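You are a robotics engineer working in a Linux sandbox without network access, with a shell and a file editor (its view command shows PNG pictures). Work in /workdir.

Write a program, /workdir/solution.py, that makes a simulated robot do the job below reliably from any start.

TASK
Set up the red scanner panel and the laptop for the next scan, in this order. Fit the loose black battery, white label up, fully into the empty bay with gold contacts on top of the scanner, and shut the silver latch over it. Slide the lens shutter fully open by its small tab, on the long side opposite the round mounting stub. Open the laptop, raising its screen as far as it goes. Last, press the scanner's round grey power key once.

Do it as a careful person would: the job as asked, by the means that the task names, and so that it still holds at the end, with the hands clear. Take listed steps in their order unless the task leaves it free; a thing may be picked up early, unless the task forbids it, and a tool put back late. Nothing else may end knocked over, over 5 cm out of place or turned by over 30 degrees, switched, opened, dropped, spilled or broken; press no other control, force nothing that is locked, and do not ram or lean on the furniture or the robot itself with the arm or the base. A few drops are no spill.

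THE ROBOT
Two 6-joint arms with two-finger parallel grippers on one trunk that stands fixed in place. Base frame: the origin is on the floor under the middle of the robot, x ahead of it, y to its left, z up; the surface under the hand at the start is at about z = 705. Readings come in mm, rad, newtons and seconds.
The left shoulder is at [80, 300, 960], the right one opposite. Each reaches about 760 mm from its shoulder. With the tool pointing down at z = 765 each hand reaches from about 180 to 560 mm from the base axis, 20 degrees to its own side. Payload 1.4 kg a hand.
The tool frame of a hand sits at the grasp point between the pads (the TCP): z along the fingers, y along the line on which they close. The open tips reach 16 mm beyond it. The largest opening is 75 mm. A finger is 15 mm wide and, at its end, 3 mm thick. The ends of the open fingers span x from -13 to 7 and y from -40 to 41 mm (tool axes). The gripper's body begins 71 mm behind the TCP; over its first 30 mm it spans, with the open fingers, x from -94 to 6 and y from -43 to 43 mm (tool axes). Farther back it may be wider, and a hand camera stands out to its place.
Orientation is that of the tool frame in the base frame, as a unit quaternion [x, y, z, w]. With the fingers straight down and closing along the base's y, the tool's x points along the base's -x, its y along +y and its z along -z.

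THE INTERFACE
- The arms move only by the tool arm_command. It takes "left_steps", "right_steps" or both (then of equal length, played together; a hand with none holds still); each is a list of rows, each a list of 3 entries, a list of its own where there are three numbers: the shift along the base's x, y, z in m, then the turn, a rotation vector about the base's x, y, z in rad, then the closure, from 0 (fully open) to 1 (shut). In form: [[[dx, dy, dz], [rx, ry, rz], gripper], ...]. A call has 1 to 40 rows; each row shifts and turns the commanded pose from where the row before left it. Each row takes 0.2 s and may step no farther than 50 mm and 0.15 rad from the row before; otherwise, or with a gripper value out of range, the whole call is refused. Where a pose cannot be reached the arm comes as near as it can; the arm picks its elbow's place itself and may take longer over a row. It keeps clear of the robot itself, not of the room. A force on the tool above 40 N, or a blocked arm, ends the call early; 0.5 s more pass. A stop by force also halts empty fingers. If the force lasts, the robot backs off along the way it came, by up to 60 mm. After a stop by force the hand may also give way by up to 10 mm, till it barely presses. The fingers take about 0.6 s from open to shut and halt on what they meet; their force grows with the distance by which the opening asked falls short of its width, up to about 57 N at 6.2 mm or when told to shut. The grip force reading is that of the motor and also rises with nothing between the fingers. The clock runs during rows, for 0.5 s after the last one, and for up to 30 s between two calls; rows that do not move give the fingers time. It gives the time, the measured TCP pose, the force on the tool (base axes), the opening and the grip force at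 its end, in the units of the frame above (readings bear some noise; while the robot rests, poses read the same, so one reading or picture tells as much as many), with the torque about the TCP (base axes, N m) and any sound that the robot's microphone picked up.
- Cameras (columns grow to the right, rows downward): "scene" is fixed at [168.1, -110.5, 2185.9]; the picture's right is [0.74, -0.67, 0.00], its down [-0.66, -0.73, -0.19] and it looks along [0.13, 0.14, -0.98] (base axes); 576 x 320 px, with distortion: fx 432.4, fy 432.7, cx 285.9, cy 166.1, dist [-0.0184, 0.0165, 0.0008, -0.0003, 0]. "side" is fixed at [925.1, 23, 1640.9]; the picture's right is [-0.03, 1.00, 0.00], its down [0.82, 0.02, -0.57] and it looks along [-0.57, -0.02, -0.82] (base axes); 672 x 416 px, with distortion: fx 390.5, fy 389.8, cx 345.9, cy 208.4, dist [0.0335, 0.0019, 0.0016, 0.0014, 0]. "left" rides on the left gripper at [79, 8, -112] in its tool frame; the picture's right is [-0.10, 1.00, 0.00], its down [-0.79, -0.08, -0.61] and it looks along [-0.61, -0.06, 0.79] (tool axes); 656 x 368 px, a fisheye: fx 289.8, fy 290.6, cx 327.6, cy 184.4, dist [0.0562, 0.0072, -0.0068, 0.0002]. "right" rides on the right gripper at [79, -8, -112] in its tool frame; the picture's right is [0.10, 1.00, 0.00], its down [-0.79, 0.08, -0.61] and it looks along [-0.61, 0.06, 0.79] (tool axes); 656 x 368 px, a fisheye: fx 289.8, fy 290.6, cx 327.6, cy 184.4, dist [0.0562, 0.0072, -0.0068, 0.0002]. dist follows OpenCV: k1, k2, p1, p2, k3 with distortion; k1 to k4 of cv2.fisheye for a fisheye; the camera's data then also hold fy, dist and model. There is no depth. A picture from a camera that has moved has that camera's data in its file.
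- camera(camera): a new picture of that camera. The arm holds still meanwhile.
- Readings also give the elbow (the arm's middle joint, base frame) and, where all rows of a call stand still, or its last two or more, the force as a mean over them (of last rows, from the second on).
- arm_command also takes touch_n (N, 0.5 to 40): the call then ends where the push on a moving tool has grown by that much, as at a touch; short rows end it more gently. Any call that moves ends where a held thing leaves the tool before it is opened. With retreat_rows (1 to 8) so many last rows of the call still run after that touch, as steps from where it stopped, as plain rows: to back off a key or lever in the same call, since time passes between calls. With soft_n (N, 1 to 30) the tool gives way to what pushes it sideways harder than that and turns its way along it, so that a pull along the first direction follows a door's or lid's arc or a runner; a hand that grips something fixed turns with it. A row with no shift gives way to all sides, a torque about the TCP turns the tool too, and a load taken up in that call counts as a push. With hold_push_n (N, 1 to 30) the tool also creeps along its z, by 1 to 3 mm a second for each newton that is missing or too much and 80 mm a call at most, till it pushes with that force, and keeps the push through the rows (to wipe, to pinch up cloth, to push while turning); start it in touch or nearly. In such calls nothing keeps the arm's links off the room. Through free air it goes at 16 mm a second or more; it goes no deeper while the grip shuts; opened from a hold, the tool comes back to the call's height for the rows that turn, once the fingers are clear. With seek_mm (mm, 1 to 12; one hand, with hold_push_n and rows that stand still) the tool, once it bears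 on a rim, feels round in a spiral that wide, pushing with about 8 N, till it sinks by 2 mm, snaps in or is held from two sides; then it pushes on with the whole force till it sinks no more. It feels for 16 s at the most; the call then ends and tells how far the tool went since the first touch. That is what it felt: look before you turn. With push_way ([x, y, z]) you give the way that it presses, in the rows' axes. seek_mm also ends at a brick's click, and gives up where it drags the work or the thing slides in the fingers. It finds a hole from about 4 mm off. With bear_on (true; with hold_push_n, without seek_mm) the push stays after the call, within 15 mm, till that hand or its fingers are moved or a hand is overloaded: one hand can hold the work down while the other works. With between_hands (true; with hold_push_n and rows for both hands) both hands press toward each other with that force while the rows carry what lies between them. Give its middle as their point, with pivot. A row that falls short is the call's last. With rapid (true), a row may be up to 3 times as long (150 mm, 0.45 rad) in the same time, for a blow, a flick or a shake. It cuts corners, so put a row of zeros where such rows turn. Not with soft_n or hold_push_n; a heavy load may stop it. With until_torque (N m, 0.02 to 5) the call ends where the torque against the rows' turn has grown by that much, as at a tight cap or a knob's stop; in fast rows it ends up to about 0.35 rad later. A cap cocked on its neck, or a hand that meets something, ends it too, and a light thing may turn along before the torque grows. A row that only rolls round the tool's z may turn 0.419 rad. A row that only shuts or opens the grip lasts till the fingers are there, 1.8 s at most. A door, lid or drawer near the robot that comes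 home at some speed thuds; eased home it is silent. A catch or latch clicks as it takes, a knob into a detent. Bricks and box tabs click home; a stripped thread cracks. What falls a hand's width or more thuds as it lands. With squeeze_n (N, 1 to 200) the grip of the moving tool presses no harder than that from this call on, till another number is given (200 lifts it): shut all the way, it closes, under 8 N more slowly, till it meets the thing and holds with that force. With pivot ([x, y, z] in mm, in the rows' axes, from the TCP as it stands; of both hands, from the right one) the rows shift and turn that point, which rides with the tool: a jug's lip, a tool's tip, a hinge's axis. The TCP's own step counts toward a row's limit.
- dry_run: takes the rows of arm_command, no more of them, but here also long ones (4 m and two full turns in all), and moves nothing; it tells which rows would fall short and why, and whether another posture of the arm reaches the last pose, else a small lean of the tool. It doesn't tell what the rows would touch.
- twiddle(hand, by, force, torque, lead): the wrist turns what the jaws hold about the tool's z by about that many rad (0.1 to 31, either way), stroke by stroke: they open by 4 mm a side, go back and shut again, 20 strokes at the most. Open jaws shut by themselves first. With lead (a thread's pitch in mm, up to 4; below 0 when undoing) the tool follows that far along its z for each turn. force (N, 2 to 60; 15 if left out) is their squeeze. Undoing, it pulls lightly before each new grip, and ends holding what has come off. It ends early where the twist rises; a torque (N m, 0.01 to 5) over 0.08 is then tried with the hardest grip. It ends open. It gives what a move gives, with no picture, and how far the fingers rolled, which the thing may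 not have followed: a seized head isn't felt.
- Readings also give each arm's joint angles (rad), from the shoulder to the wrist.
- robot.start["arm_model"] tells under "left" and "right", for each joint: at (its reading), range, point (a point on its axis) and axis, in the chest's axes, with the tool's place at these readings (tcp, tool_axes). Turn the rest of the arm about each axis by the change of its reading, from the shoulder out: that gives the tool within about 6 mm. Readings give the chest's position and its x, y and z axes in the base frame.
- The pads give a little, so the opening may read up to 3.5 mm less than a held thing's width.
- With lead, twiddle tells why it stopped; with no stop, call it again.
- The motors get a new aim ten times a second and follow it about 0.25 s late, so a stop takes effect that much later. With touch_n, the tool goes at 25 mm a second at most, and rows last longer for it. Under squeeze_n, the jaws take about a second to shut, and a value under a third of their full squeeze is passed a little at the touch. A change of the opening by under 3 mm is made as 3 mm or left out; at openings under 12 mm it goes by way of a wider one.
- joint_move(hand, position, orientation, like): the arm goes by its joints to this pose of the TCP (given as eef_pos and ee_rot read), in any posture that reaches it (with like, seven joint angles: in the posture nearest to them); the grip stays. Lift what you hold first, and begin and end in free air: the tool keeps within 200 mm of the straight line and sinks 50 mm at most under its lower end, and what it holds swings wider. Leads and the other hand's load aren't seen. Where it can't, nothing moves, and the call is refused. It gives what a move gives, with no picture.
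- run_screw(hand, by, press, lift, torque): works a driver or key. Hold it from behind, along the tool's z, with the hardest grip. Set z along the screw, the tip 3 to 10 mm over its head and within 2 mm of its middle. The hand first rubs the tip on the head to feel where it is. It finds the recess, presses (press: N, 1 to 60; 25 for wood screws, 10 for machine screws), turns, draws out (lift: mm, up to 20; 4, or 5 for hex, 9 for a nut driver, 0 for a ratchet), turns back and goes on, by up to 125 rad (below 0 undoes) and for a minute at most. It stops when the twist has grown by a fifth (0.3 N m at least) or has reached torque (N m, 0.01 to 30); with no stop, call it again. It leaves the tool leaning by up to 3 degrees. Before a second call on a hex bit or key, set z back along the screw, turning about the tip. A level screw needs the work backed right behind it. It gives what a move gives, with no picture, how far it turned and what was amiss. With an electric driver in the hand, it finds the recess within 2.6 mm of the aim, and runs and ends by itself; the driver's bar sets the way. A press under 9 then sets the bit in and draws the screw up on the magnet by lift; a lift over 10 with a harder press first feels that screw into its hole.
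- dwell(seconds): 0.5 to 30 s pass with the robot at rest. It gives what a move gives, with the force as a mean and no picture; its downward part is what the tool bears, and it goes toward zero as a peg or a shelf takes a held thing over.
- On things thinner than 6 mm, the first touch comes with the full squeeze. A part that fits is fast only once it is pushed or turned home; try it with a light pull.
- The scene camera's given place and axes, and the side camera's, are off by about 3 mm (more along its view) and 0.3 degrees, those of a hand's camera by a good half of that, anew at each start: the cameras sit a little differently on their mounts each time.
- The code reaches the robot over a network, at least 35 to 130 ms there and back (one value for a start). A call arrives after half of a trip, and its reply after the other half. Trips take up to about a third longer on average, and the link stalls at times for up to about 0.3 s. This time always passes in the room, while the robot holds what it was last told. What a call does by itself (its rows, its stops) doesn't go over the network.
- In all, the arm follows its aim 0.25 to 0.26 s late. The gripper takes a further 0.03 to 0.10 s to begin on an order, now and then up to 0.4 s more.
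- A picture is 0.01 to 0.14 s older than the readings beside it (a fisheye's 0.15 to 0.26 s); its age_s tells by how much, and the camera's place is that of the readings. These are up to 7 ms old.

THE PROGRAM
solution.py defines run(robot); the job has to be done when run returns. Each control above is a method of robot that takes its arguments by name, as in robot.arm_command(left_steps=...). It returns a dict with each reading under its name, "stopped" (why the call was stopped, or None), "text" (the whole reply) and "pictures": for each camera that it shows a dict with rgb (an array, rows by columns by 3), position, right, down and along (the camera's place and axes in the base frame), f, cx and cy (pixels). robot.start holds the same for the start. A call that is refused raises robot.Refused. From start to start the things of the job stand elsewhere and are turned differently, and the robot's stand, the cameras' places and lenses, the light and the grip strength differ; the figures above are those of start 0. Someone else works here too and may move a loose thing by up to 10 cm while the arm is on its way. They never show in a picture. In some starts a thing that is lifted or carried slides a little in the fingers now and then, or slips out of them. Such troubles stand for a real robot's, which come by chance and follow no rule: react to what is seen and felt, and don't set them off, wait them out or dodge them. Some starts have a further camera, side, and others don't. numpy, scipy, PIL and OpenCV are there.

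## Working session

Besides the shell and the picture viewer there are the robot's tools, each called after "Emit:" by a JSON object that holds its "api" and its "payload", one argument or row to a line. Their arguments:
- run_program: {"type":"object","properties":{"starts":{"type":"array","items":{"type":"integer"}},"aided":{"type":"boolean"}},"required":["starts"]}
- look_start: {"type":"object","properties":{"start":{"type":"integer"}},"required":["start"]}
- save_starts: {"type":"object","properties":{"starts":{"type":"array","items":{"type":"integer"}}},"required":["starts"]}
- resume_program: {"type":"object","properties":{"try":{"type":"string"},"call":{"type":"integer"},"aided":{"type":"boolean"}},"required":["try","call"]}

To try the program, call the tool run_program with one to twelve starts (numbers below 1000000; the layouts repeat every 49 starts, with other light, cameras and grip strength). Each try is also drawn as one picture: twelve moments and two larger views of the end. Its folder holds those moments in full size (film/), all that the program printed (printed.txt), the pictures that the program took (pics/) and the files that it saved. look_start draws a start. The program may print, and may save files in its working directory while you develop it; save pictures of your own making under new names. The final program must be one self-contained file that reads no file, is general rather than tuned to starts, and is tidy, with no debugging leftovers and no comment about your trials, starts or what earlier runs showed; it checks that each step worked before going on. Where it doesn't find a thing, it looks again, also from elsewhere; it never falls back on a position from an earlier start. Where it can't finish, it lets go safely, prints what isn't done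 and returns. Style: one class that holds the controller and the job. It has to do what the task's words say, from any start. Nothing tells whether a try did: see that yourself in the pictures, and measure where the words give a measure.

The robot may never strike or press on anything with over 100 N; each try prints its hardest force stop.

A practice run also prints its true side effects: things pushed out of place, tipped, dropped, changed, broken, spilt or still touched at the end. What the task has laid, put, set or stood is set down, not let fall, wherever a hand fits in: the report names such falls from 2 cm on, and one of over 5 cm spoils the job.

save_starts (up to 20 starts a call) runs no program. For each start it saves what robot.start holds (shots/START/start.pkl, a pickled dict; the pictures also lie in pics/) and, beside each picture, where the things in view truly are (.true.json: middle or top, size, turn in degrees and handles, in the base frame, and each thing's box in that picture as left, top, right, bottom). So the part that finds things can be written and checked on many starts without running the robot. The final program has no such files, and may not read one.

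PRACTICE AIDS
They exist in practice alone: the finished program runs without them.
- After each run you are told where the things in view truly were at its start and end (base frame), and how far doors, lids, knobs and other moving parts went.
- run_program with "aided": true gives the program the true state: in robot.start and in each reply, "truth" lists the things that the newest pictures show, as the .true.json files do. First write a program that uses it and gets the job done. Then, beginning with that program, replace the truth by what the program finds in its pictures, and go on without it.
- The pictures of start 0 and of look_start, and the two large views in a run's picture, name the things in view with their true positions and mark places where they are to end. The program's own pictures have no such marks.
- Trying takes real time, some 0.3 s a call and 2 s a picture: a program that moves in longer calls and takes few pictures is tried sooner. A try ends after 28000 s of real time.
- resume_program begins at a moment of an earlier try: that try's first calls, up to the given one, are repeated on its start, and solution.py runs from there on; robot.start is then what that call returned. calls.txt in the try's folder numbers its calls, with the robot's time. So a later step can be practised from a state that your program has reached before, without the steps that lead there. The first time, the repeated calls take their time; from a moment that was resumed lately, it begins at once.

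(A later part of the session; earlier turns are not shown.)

```bash
cd /workdir; mkdir -p tools; cat > tools/tab.py <<'E'
import json,pickle,numpy as np
for s in range(60):
    d=pickle.load(open(f'shots/{s}/start.pkl','rb'))
    T={}
    for c in d['pictures']:
        try:
            for t in json.load(open(f'shots/{s}/pics/000_{c}.true.json'))['things']: T[t['name']]=t
        except Exception as e: print(e)
    sc=T['red scanner panel'];b=T['battery pack'];l=T['laptop'];lid=T['laptop lid'];la=T['battery latch'];sh=T['lens shutter']
    print(s,'side' if 'side' in d['pictures'] else '----','sc',sc['centre'],sc['size'],sc['yaw'],'bat',b['centre'],b['size'],b['yaw'],b['tilt'],'lap',l['centre'],l['yaw'],'lid',lid['now'],lid['shut_open'],lid['handles'][0],'lat',la['now'],la['axis'][2],'sh',sh['now'],sh['axis'], len(T))
E
python3 tools/tab.py
```

```text
0 side sc [337.0, -48.0, 755.0] [241.0, 320.0, 100.0] -78.0 bat [300.0, 200.0, 720.0] [38.0, 84.0, 30.0] -90.0 0 lap [714.0, 168.0, 725.0] -87.0 lid 30.0 [0.0, 110.0] [622.0, 134.0, 881.0] lat 90.0 -1.0 sh 0.0 [0.98, 0.21, 0.0] 12
1 side sc [310.0, -102.0, 755.0] [241.0, 320.0, 100.0] 108.0 bat [300.0, 200.0, 720.0] [38.0, 84.0, 30.0] -90.0 0 lap [714.0, 168.0, 725.0] -87.0 lid 30.0 [0.0, 110.0] [622.0, 134.0, 881.0] lat 90.0 -1.0 sh 0.0 [-0.95, -0.31, 0.0] 11
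2 side sc [351.0, -140.0, 755.0] [241.0, 320.0, 100.0] 96.0 bat [300.0, 250.0, 720.0] [38.0, 84.0, 30.0] -90.0 0 lap [714.0, 218.0, 725.0] -87.0 lid 30.0 [0.0, 110.0] [622.0, 184.0, 881.0] lat 90.0 -1.0 sh 0.0 [-0.99, -0.11, 0.0] 10
3 side sc [323.0, -22.0, 755.0] [241.0, 320.0, 100.0] 147.0 bat [495.0, 141.0, 720.0] [38.0, 84.0, 30.0] -135.0 0 lap [765.0, -173.0, 725.0] -132.0 lid 30.0 [0.0, 110.0] [676.0, -133.0, 881.0] lat 90.0 -1.0 sh 0.0 [-0.54, -0.84, 0.0] 10
4 side sc [346.0, -79.0, 755.0] [241.0, 320.0, 100.0] -169.0 bat [250.0, 250.0, 720.0] [38.0, 84.0, 30.0] -90.0 0 lap [664.0, 218.0, 725.0] -87.0 lid 30.0 [0.0, 110.0] [572.0, 184.0, 881.0] lat 90.0 -1.0 sh 0.0 [0.19, -0.98, 0.0] 12
5 side sc [298.0, -113.0, 755.0] [241.0, 320.0, 100.0] 1.0 bat [250.0, 200.0, 720.0] [38.0, 84.0, 30.0] -90.0 0 lap [664.0, 168.0, 725.0] -87.0 lid 30.0 [0.0, 110.0] [572.0, 134.0, 881.0] lat 90.0 -1.0 sh 0.0 [-0.02, 1.0, 0.0] 12
6 side sc [336.0, -163.0, 755.0] [241.0, 320.0, 100.0] 25.0 bat [300.0, 150.0, 720.0] [38.0, 84.0, 30.0] -90.0 0 lap [714.0, 118.0, 725.0] -87.0 lid 30.0 [0.0, 110.0] [622.0, 84.0, 881.0] lat 90.0 -1.0 sh 0.0 [-0.42, 0.91, 0.0] 11
7 side sc [321.0, -169.0, 755.0] [241.0, 320.0, 100.0] -9.0 bat [250.0, 200.0, 720.0] [38.0, 84.0, 30.0] -90.0 0 lap [664.0, 168.0, 725.0] -87.0 lid 30.0 [0.0, 110.0] [572.0, 134.0, 881.0] lat 90.0 -1.0 sh 0.0 [0.17, 0.99, 0.0] 12
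8 side sc [630.0, -183.0, 755.0] [241.0, 320.0, 100.0] 77.0 bat [350.0, -150.0, 720.0] [38.0, 84.0, 30.0] 0.0 0 lap [382.0, 264.0, 725.0] 3.0 lid 30.0 [0.0, 110.0] [416.0, 172.0, 881.0] lat 90.0 -1.0 sh 0.0 [-0.98, 0.22, 0.0] 15
9 side sc [360.0, -159.0, 755.0] [241.0, 320.0, 100.0] 179.0 bat [300.0, 200.0, 720.0] [38.0, 84.0, 30.0] -90.0 0 lap [714.0, 168.0, 725.0] -87.0 lid 30.0 [0.0, 110.0] [622.0, 134.0, 881.0] lat 90.0 -1.0 sh 0.0 [-0.01, -1.0, 0.0] 10
10 side sc [375.0, 6.0, 755.0] [241.0, 320.0, 100.0] 0.0 bat [300.0, 200.0, 720.0] [38.0, 84.0, 30.0] -90.0 0 lap [714.0, 168.0, 725.0] -87.0 lid 30.0 [0.0, 110.0] [622.0, 134.0, 881.0] lat 90.0 -1.0 sh 0.0 [0.0, 1.0, 0.0] 12
11 side sc [299.0, -149.0, 755.0] [241.0, 320.0, 100.0] -26.0 bat [250.0, 150.0, 720.0] [38.0, 84.0, 30.0] -90.0 0 lap [664.0, 118.0, 725.0] -87.0 lid 30.0 [0.0, 110.0] [572.0, 84.0, 881.0] lat 90.0 -1.0 sh 0.0 [0.44, 0.9, 0.0] 12
12 side sc [322.0, -55.0, 755.0] [241.0, 320.0, 100.0] 28.0 bat [300.0, 250.0, 720.0] [38.0, 84.0, 30.0] -90.0 0 lap [714.0, 218.0, 725.0] -87.0 lid 30.0 [0.0, 110.0] [622.0, 184.0, 881.0] lat 90.0 -1.0 sh 0.0 [-0.48, 0.88, 0.0] 12
13 side sc [345.0, -104.0, 755.0] [241.0, 320.0, 100.0] 118.0 bat [300.0, 200.0, 720.0] [38.0, 84.0, 30.0] -90.0 0 lap [714.0, 168.0, 725.0] -87.0 lid 30.0 [0.0, 110.0] [622.0, 134.0, 881.0] lat 90.0 -1.0 sh 0.0 [-0.88, -0.47, 0.0] 12
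14 side sc [427.0, 122.0, 755.0] [241.0, 320.0, 100.0] -136.0 bat [212.0, 283.0, 720.0] [38.0, 84.0, 30.0] -45.0 0 lap [527.0, 553.0, 725.0] -42.0 lid 30.0 [0.0, 110.0] [486.0, 464.0, 881.0] lat 90.0 -1.0 sh 0.0 [0.7, -0.72, 0.0] 11
15 side sc [286.0, -70.0, 755.0] [241.0, 320.0, 100.0] -21.0 bat [300.0, 200.0, 720.0] [38.0, 84.0, 30.0] -90.0 0 lap [714.0, 168.0, 725.0] -87.0 lid 30.0 [0.0, 110.0] [622.0, 134.0, 881.0] lat 90.0 -1.0 sh 0.0 [0.36, 0.93, 0.0] 10
16 side sc [355.0, -22.0, 755.0] [241.0, 320.0, 100.0] 110.0 bat [300.0, 200.0, 720.0] [38.0, 84.0, 30.0] -90.0 0 lap [714.0, 168.0, 725.0] -87.0 lid 30.0 [0.0, 110.0] [622.0, 134.0, 881.0] lat 90.0 -1.0 sh 0.0 [-0.94, -0.34, 0.0] 12
17 side sc [613.0, -125.0, 755.0] [241.0, 320.0, 100.0] 178.0 bat [350.0, -150.0, 720.0] [38.0, 84.0, 30.0] 0.0 0 lap [382.0, 264.0, 725.0] 3.0 lid 30.0 [0.0, 110.0] [416.0, 172.0, 881.0] lat 90.0 -1.0 sh 0.0 [-0.03, -1.0, 0.0] 15
18 side sc [711.0, -145.0, 755.0] [241.0, 320.0, 100.0] -162.0 bat [450.0, -150.0, 720.0] [38.0, 84.0, 30.0] 0.0 0 lap [482.0, 264.0, 725.0] 3.0 lid 30.0 [0.0, 110.0] [516.0, 172.0, 881.0] lat 90.0 -1.0 sh 0.0 [0.3, -0.95, 0.0] 13
19 side sc [404.0, 114.0, 755.0] [241.0, 320.0, 100.0] 91.0 bat [212.0, 283.0, 720.0] [38.0, 84.0, 30.0] -45.0 0 lap [527.0, 553.0, 725.0] -42.0 lid 30.0 [0.0, 110.0] [486.0, 464.0, 881.0] lat 90.0 -1.0 sh 0.0 [-1.0, -0.02, 0.0] 11
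20 side sc [371.0, -200.0, 755.0] [241.0, 320.0, 100.0] 157.0 bat [300.0, 200.0, 720.0] [38.0, 84.0, 30.0] -90.0 0 lap [714.0, 168.0, 725.0] -87.0 lid 30.0 [0.0, 110.0] [622.0, 134.0, 881.0] lat 90.0 -1.0 sh 0.0 [-0.4, -0.92, 0.0] 13
21 side sc [348.0, -18.0, 755.0] [241.0, 320.0, 100.0] 90.0 bat [300.0, 200.0, 720.0] [38.0, 84.0, 30.0] -90.0 0 lap [714.0, 168.0, 725.0] -87.0 lid 30.0 [0.0, 110.0] [622.0, 134.0, 881.0] lat 90.0 -1.0 sh 0.0 [-1.0, 0.01, 0.0] 12
22 side sc [299.0, -51.0, 755.0] [241.0, 320.0, 100.0] -22.0 bat [300.0, 300.0, 720.0] [38.0, 84.0, 30.0] -90.0 0 lap [714.0, 268.0, 725.0] -87.0 lid 30.0 [0.0, 110.0] [622.0, 234.0, 881.0] lat 90.0 -1.0 sh 0.0 [0.37, 0.93, 0.0] 11
23 side sc [328.0, -100.0, 755.0] [241.0, 320.0, 100.0] -34.0 bat [300.0, 200.0, 720.0] [38.0, 84.0, 30.0] -90.0 0 lap [714.0, 168.0, 725.0] -87.0 lid 30.0 [0.0, 110.0] [622.0, 134.0, 881.0] lat 90.0 -1.0 sh 0.0 [0.55, 0.83, 0.0] 10
24 side sc [481.0, 19.0, 755.0] [241.0, 320.0, 100.0] 121.0 bat [212.0, 283.0, 720.0] [38.0, 84.0, 30.0] -45.0 0 lap [527.0, 553.0, 725.0] -42.0 lid 30.0 [0.0, 110.0] [486.0, 464.0, 881.0] lat 90.0 -1.0 sh 0.0 [-0.85, -0.52, 0.0] 11
25 side sc [349.0, -71.0, 755.0] [241.0, 320.0, 100.0] 91.0 bat [300.0, 200.0, 720.0] [38.0, 84.0, 30.0] -90.0 0 lap [714.0, 168.0, 725.0] -87.0 lid 30.0 [0.0, 110.0] [622.0, 134.0, 881.0] lat 90.0 -1.0 sh 0.0 [-1.0, -0.02, 0.0] 12
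26 side sc [341.0, -87.0, 755.0] [241.0, 320.0, 100.0] -140.0 bat [300.0, 200.0, 720.0] [38.0, 84.0, 30.0] -90.0 0 lap [714.0, 168.0, 725.0] -87.0 lid 30.0 [0.0, 110.0] [622.0, 134.0, 881.0] lat 90.0 -1.0 sh 0.0 [0.65, -0.76, 0.0] 12
27 side sc [668.0, -145.0, 755.0] [241.0, 320.0, 100.0] 12.0 bat [450.0, -150.0, 720.0] [38.0, 84.0, 30.0] 0.0 0 lap [482.0, 264.0, 725.0] 3.0 lid 30.0 [0.0, 110.0] [516.0, 172.0, 881.0] lat 90.0 -1.0 sh 0.0 [-0.2, 0.98, 0.0] 13
28 side sc [312.0, -233.0, 755.0] [241.0, 320.0, 100.0] -5.0 bat [300.0, 150.0, 720.0] [38.0, 84.0, 30.0] -90.0 0 lap [714.0, 118.0, 725.0] -87.0 lid 30.0 [0.0, 110.0] [622.0, 84.0, 881.0] lat 90.0 -1.0 sh 0.0 [0.1, 1.0, 0.0] 11
29 side sc [701.0, -149.0, 755.0] [241.0, 320.0, 100.0] 164.0 bat [450.0, -150.0, 720.0] [38.0, 84.0, 30.0] 0.0 0 lap [482.0, 264.0, 725.0] 3.0 lid 30.0 [0.0, 110.0] [516.0, 172.0, 881.0] lat 90.0 -1.0 sh 0.0 [-0.27, -0.96, 0.0] 14
30 side sc [399.0, 76.0, 755.0] [241.0, 320.0, 100.0] -111.0 bat [212.0, 283.0, 720.0] [38.0, 84.0, 30.0] -45.0 0 lap [527.0, 553.0, 725.0] -42.0 lid 30.0 [0.0, 110.0] [486.0, 464.0, 881.0] lat 90.0 -1.0 sh 0.0 [0.93, -0.36, 0.0] 11
31 side sc [339.0, -122.0, 755.0] [241.0, 320.0, 100.0] -163.0 bat [300.0, 200.0, 720.0] [38.0, 84.0, 30.0] -90.0 0 lap [714.0, 168.0, 725.0] -87.0 lid 30.0 [0.0, 110.0] [622.0, 134.0, 881.0] lat 90.0 -1.0 sh 0.0 [0.3, -0.95, 0.0] 11
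32 side sc [436.0, 154.0, 755.0] [241.0, 320.0, 100.0] -150.0 bat [212.0, 354.0, 720.0] [38.0, 84.0, 30.0] -45.0 0 lap [527.0, 624.0, 725.0] -42.0 lid 30.0 [0.0, 110.0] [486.0, 535.0, 881.0] lat 90.0 -1.0 sh 0.0 [0.5, -0.86, 0.0] 10
33 side sc [438.0, 97.0, 755.0] [241.0, 320.0, 100.0] 97.0 bat [212.0, 283.0, 720.0] [38.0, 84.0, 30.0] -45.0 0 lap [527.0, 553.0, 725.0] -42.0 lid 30.0 [0.0, 110.0] [486.0, 464.0, 881.0] lat 90.0 -1.0 sh 0.0 [-0.99, -0.12, 0.0] 11
34 side sc [608.0, -133.0, 755.0] [241.0, 320.0, 100.0] -135.0 bat [350.0, -150.0, 720.0] [38.0, 84.0, 30.0] 0.0 0 lap [382.0, 264.0, 725.0] 3.0 lid 30.0 [0.0, 110.0] [416.0, 172.0, 881.0] lat 90.0 -1.0 sh 0.0 [0.71, -0.71, 0.0] 16
35 side sc [301.0, -31.0, 755.0] [241.0, 320.0, 100.0] -15.0 bat [300.0, 200.0, 720.0] [38.0, 84.0, 30.0] -90.0 0 lap [714.0, 168.0, 725.0] -87.0 lid 30.0 [0.0, 110.0] [622.0, 134.0, 881.0] lat 90.0 -1.0 sh 0.0 [0.26, 0.96, 0.0] 12
36 side sc [603.0, -156.0, 755.0] [241.0, 320.0, 100.0] 162.0 bat [350.0, -150.0, 720.0] [38.0, 84.0, 30.0] 0.0 0 lap [382.0, 264.0, 725.0] 3.0 lid 30.0 [0.0, 110.0] [416.0, 172.0, 881.0] lat 90.0 -1.0 sh 0.0 [-0.31, -0.95, 0.0] 15
37 side sc [351.0, -87.0, 755.0] [241.0, 320.0, 100.0] 147.0 bat [300.0, 250.0, 720.0] [38.0, 84.0, 30.0] -90.0 0 lap [714.0, 218.0, 725.0] -87.0 lid 30.0 [0.0, 110.0] [622.0, 184.0, 881.0] lat 90.0 -1.0 sh 0.0 [-0.54, -0.84, 0.0] 11
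38 side sc [373.0, -55.0, 755.0] [241.0, 320.0, 100.0] -12.0 bat [300.0, 200.0, 720.0] [38.0, 84.0, 30.0] -90.0 0 lap [714.0, 168.0, 725.0] -87.0 lid 30.0 [0.0, 110.0] [622.0, 134.0, 881.0] lat 90.0 -1.0 sh 0.0 [0.21, 0.98, 0.0] 12
39 side sc [462.0, 59.0, 755.0] [241.0, 320.0, 100.0] 103.0 bat [212.0, 283.0, 720.0] [38.0, 84.0, 30.0] -45.0 0 lap [527.0, 553.0, 725.0] -42.0 lid 30.0 [0.0, 110.0] [486.0, 464.0, 881.0] lat 90.0 -1.0 sh 0.0 [-0.98, -0.22, 0.0] 11
40 side sc [364.0, -96.0, 755.0] [241.0, 320.0, 100.0] 29.0 bat [300.0, 200.0, 720.0] [38.0, 84.0, 30.0] -90.0 0 lap [714.0, 168.0, 725.0] -87.0 lid 30.0 [0.0, 110.0] [622.0, 134.0, 881.0] lat 90.0 -1.0 sh 0.0 [-0.48, 0.88, 0.0] 11
41 side sc [308.0, -55.0, 755.0] [241.0, 320.0, 100.0] -4.0 bat [250.0, 200.0, 720.0] [38.0, 84.0, 30.0] -90.0 0 lap [664.0, 168.0, 725.0] -87.0 lid 30.0 [0.0, 110.0] [572.0, 134.0, 881.0] lat 90.0 -1.0 sh 0.0 [0.08, 1.0, 0.0] 12
42 side sc [304.0, -135.0, 755.0] [241.0, 320.0, 100.0] -5.0 bat [300.0, 150.0, 720.0] [38.0, 84.0, 30.0] -90.0 0 lap [714.0, 118.0, 725.0] -87.0 lid 30.0 [0.0, 110.0] [622.0, 84.0, 881.0] lat 90.0 -1.0 sh 0.0 [0.09, 1.0, 0.0] 11
43 side sc [293.0, -74.0, 755.0] [241.0, 320.0, 100.0] -24.0 bat [250.0, 200.0, 720.0] [38.0, 84.0, 30.0] -90.0 0 lap [664.0, 168.0, 725.0] -87.0 lid 30.0 [0.0, 110.0] [572.0, 134.0, 881.0] lat 90.0 -1.0 sh 0.0 [0.41, 0.91, 0.0] 12
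44 side sc [325.0, -85.0, 755.0] [241.0, 320.0, 100.0] -24.0 bat [300.0, 150.0, 720.0] [38.0, 84.0, 30.0] -90.0 0 lap [714.0, 118.0, 725.0] -87.0 lid 30.0 [0.0, 110.0] [622.0, 84.0, 881.0] lat 90.0 -1.0 sh 0.0 [0.4, 0.92, 0.0] 11
45 side sc [330.0, -34.0, 755.0] [241.0, 320.0, 100.0] -78.0 bat [300.0, 300.0, 720.0] [38.0, 84.0, 30.0] -90.0 0 lap [714.0, 268.0, 725.0] -87.0 lid 30.0 [0.0, 110.0] [622.0, 234.0, 881.0] lat 90.0 -1.0 sh 0.0 [0.98, 0.2, 0.0] 11
46 side sc [355.0, -90.0, 755.0] [241.0, 320.0, 100.0] -172.0 bat [300.0, 200.0, 720.0] [38.0, 84.0, 30.0] -90.0 0 lap [714.0, 168.0, 725.0] -87.0 lid 30.0 [0.0, 110.0] [622.0, 134.0, 881.0] lat 90.0 -1.0 sh 0.0 [0.13, -0.99, 0.0] 12
47 side sc [727.0, -144.0, 755.0] [241.0, 320.0, 100.0] -179.0 bat [450.0, -150.0, 720.0] [38.0, 84.0, 30.0] 0.0 0 lap [482.0, 264.0, 725.0] 3.0 lid 30.0 [0.0, 110.0] [516.0, 172.0, 881.0] lat 90.0 -1.0 sh 0.0 [0.02, -1.0, 0.0] 12
48 side sc [311.0, -105.0, 755.0] [241.0, 320.0, 100.0] -98.0 bat [300.0, 200.0, 720.0] [38.0, 84.0, 30.0] -90.0 0 lap [714.0, 168.0, 725.0] -87.0 lid 30.0 [0.0, 110.0] [622.0, 134.0, 881.0] lat 90.0 -1.0 sh 0.0 [0.99, -0.14, 0.0] 12
49 side sc [337.0, -48.0, 755.0] [241.0, 320.0, 100.0] -78.0 bat [300.0, 200.0, 720.0] [38.0, 84.0, 30.0] -90.0 0 lap [714.0, 168.0, 725.0] -87.0 lid 30.0 [0.0, 110.0] [622.0, 134.0, 881.0] lat 90.0 -1.0 sh 0.0 [0.98, 0.21, 0.0] 12
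50 side sc [310.0, -102.0, 755.0] [241.0, 320.0, 100.0] 108.0 bat [300.0, 200.0, 720.0] [38.0, 84.0, 30.0] -90.0 0 lap [714.0, 168.0, 725.0] -87.0 lid 30.0 [0.0, 110.0] [622.0, 134.0, 881.0] lat 90.0 -1.0 sh 0.0 [-0.95, -0.31, 0.0] 12
51 side sc [351.0, -140.0, 755.0] [241.0, 320.0, 100.0] 96.0 bat [300.0, 250.0, 720.0] [38.0, 84.0, 30.0] -90.0 0 lap [714.0, 218.0, 725.0] -87.0 lid 30.0 [0.0, 110.0] [622.0, 184.0, 881.0] lat 90.0 -1.0 sh 0.0 [-0.99, -0.11, 0.0] 10
52 side sc [323.0, -22.0, 755.0] [241.0, 320.0, 100.0] 147.0 bat [495.0, 141.0, 720.0] [38.0, 84.0, 30.0] -135.0 0 lap [765.0, -173.0, 725.0] -132.0 lid 30.0 [0.0, 110.0] [676.0, -133.0, 881.0] lat 90.0 -1.0 sh 0.0 [-0.54, -0.84, 0.0] 10
53 side sc [346.0, -79.0, 755.0] [241.0, 320.0, 100.0] -169.0 bat [250.0, 250.0, 720.0] [38.0, 84.0, 30.0] -90.0 0 lap [664.0, 218.0, 725.0] -87.0 lid 30.0 [0.0, 110.0] [572.0, 184.0, 881.0] lat 90.0 -1.0 sh 0.0 [0.19, -0.98, 0.0] 12
54 side sc [298.0, -113.0, 755.0] [241.0, 320.0, 100.0] 1.0 bat [250.0, 200.0, 720.0] [38.0, 84.0, 30.0] -90.0 0 lap [664.0, 168.0, 725.0] -87.0 lid 30.0 [0.0, 110.0] [572.0, 134.0, 881.0] lat 90.0 -1.0 sh 0.0 [-0.02, 1.0, 0.0] 12
55 side sc [336.0, -163.0, 755.0] [241.0, 320.0, 100.0] 25.0 bat [300.0, 150.0, 720.0] [38.0, 84.0, 30.0] -90.0 0 lap [714.0, 118.0, 725.0] -87.0 lid 30.0 [0.0, 110.0] [622.0, 84.0, 881.0] lat 90.0 -1.0 sh 0.0 [-0.42, 0.91, 0.0] 11
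56 side sc [321.0, -169.0, 755.0] [241.0, 320.0, 100.0] -9.0 bat [250.0, 200.0, 720.0] [38.0, 84.0, 30.0] -90.0 0 lap [664.0, 168.0, 725.0] -87.0 lid 30.0 [0.0, 110.0] [572.0, 134.0, 881.0] lat 90.0 -1.0 sh 0.0 [0.17, 0.99, 0.0] 12
57 side sc [630.0, -183.0, 755.0] [241.0, 320.0, 100.0] 77.0 bat [350.0, -150.0, 720.0] [38.0, 84.0, 30.0] 0.0 0 lap [382.0, 264.0, 725.0] 3.0 lid 30.0 [0.0, 110.0] [416.0, 172.0, 881.0] lat 90.0 -1.0 sh 0.0 [-0.98, 0.22, 0.0] 16
58 side sc [360.0, -159.0, 755.0] [241.0, 320.0, 100.0] 179.0 bat [300.0, 200.0, 720.0] [38.0, 84.0, 30.0] -90.0 0 lap [714.0, 168.0, 725.0] -87.0 lid 30.0 [0.0, 110.0] [622.0, 134.0, 881.0] lat 90.0 -1.0 sh 0.0 [-0.01, -1.0, 0.0] 10
59 side sc [375.0, 6.0, 755.0] [241.0, 320.0, 100.0] 0.0 bat [300.0, 200.0, 720.0] [38.0, 84.0, 30.0] -90.0 0 lap [714.0, 168.0, 725.0] -87.0 lid 30.0 [0.0, 110.0] [622.0, 134.0, 881.0] lat 90.0 -1.0 sh 0.0 [0.0, 1.0, 0.0] 12
```

```bash
cd /workdir; cat > tools/mont.py <<'E'
import sys,cv2,numpy as np
def mont(files,cols,out,scale=1.0,labels=None):
    ims=[cv2.imread(f) if isinstance(f,str) else f for f in files]
    h=max(i.shape[0] for i in ims);w=max(i.shape[1] for i in ims)
    rows=(len(ims)+cols-1)//cols
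    M=np.zeros((rows*h,cols*w,3),np.uint8)
    for k,i in enumerate(ims):
        i=i.copy()
        if labels: cv2.putText(i,str(labels[k]),(4,16),cv2.FONT_HERSHEY_SIMPLEX,0.5,(0,255,255),1)
        M[k//cols*h:k//cols*h+i.shape[0],k%cols*w:k%cols*w+i.shape[1]]=i
    if scale!=1: M=cv2.resize(M,None,fx=scale,fy=scale,interpolation=cv2.INTER_AREA if scale<1 else cv2.INTER_CUBIC)
    cv2.imwrite(out,M)
if __name__=='__main__':
    mont(sys.argv[4:],int(sys.argv[2]),sys.argv[1],float(sys.argv[3]),[f.split('/')[-3]+'/'+f.split('/')[-1] if f.count('/')>=2 else f for f in sys.argv[4:]])
E
mkdir -p v; python3 tools/mont.py v/a.png 3 1 $(for s in 1 3 4 5 8 10 14 17 18 24 27 32; do echo shots/$s/pics/000_scene.png; done); python3 tools/mont.py v/b.png 3 1 $(for s in 1 3 4 5 8 10 14 17 18; do echo shots/$s/pics/000_side.png; done)
```

```text
(no output)
```

View /workdir/v/a.png

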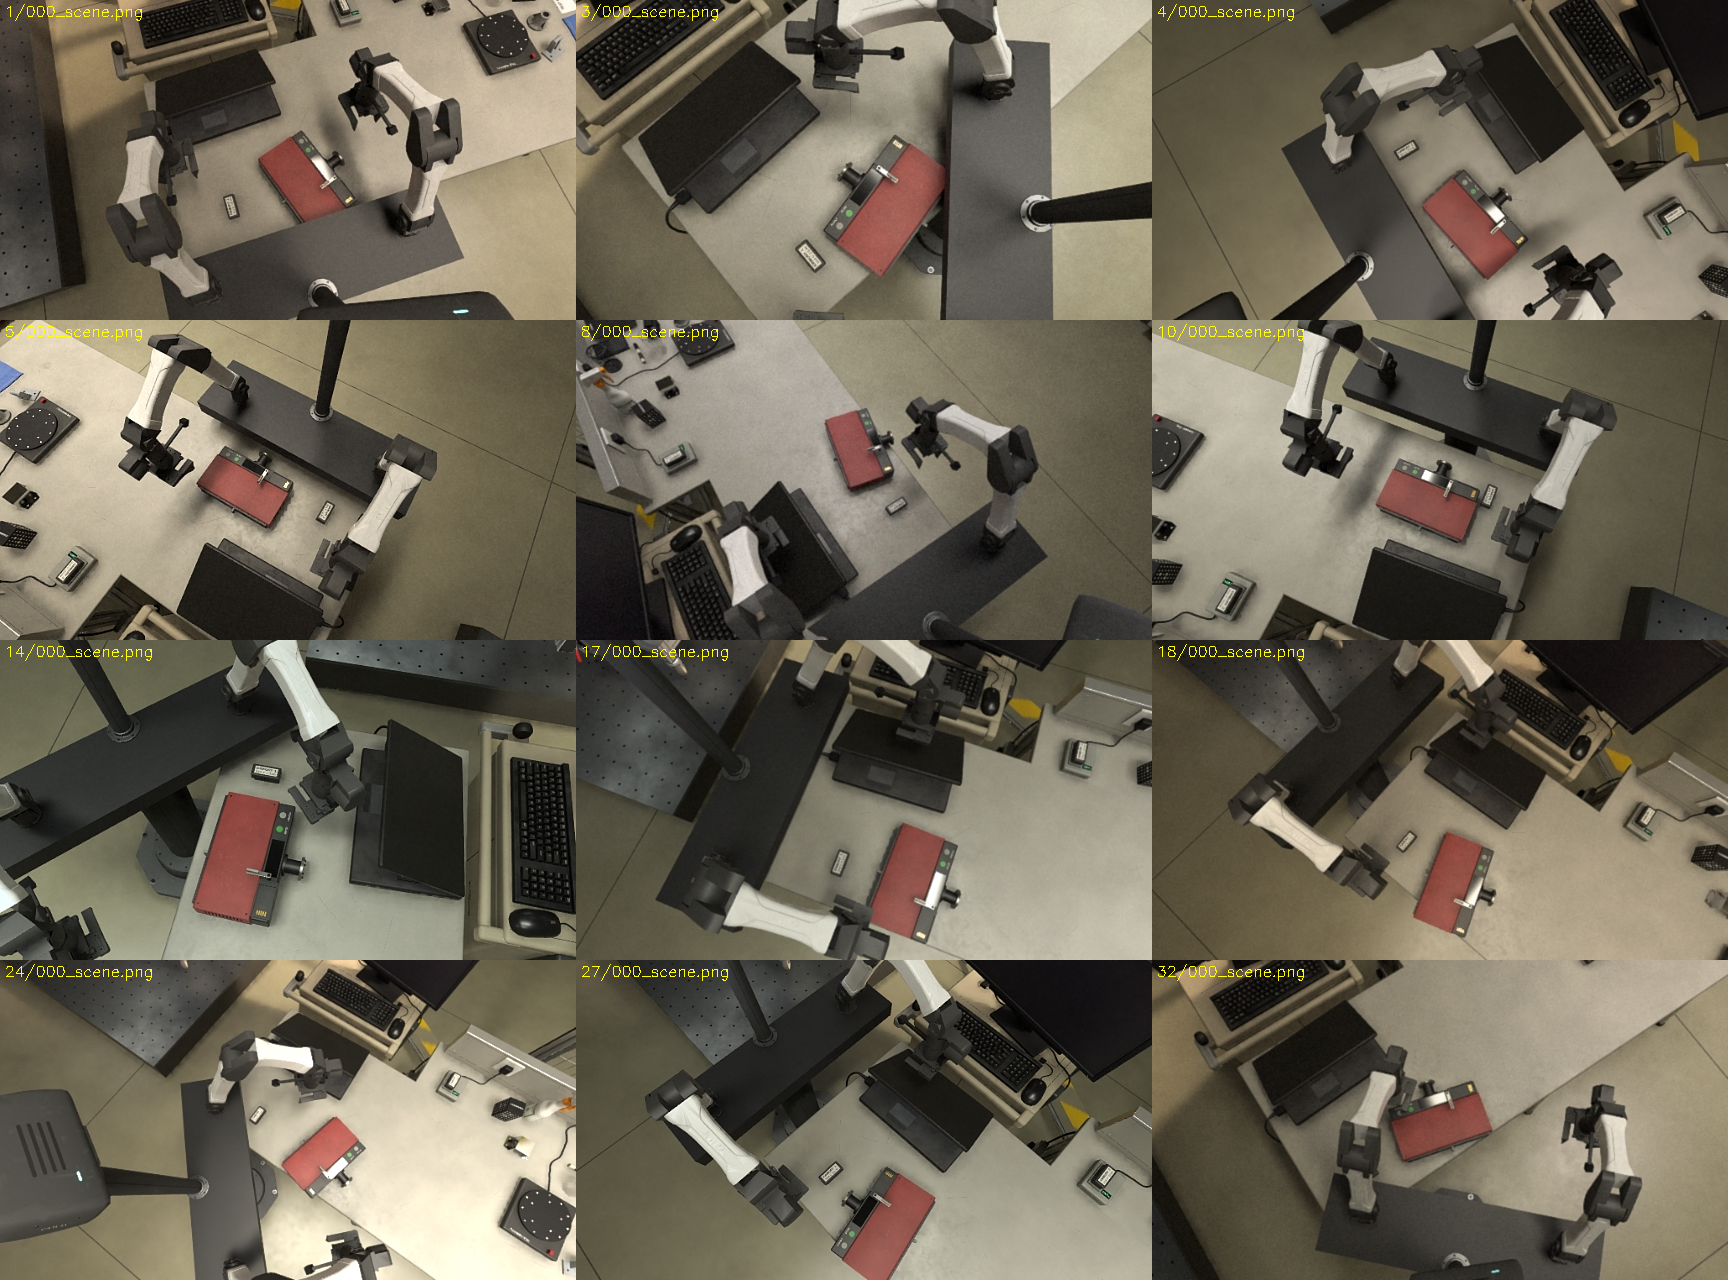

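View /workdir/v/b.png

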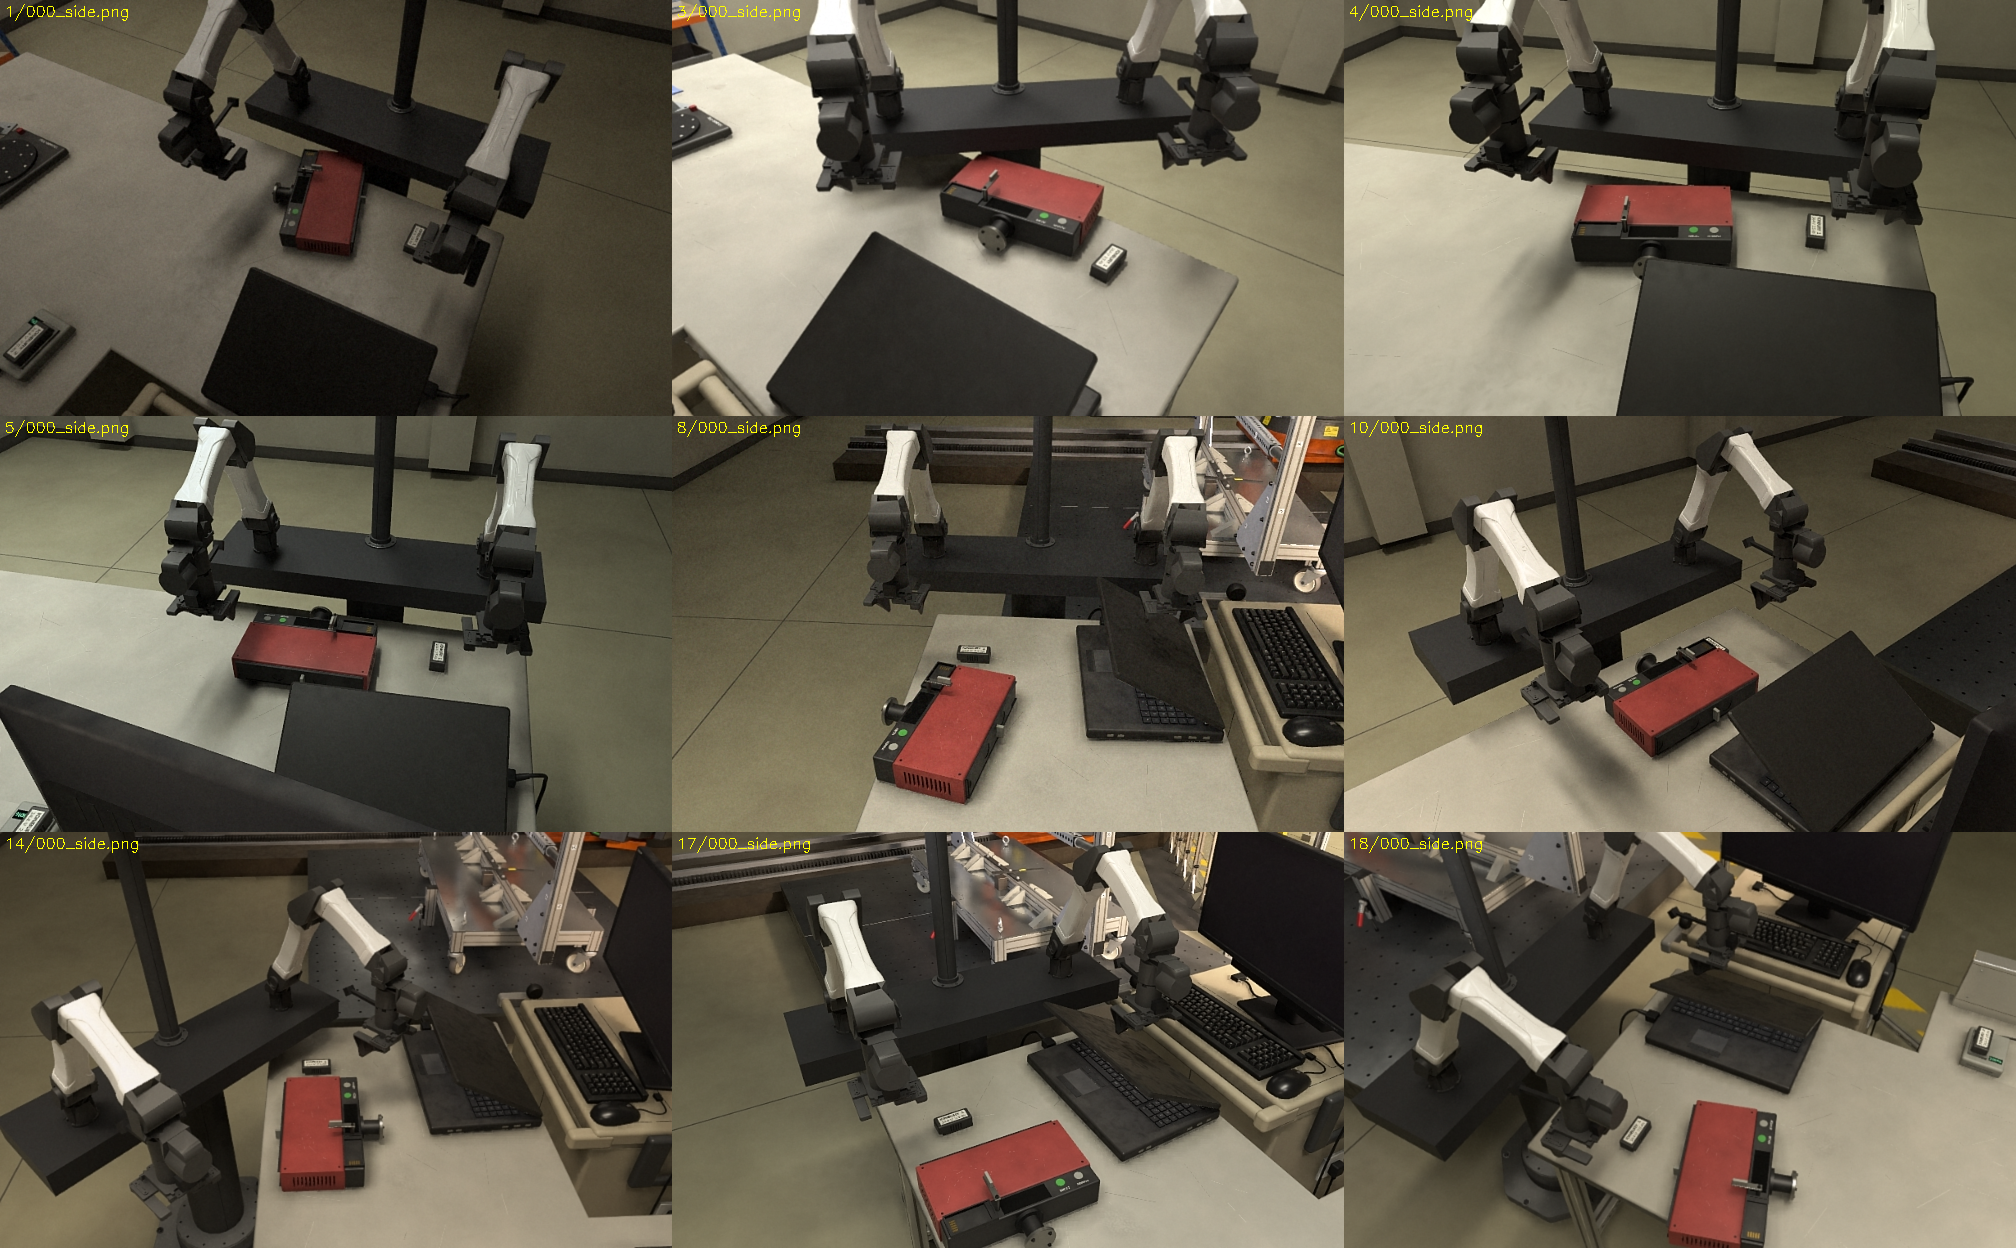

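```bash
cd /workdir; cat > tools/crop.py <<'E'
import sys,json,cv2,numpy as np
sys.path.insert(0,'tools')
from mont import mont
ims=[]
for s,c in [(3,'side'),(14,'side'),(17,'side'),(8,'side'),(18,'side'),(4,'side')]:
    T={t['name']:t for t in json.load(open(f'shots/{s}/pics/000_{c}.true.json'))['things']}
    b=T['red scanner panel']['box']; cx=(b[0]+b[2])//2; cy=(b[1]+b[3])//2
    im=cv2.imread(f'shots/{s}/pics/000_{c}.png')
    im=cv2.copyMakeBorder(im,200,200,200,200,cv2.BORDER_CONSTANT)
    cr=im[cy+200-85:cy+200+85,cx+200-110:cx+200+110]
    cr=(255*(cr/255.)**0.6).astype(np.uint8)
    ims.append(cv2.resize(cr,None,fx=3,fy=3,interpolation=cv2.INTER_CUBIC))
mont(ims,3,'v/a.png')
E
python3 tools/crop.py; python3 tools/mont.py v/b.png 3 1 $(for s in 14 17 8 32 24 10; do echo shots/$s/pics/000_left.png shots/$s/pics/000_right.png; done)
```

```text
(no output)
```

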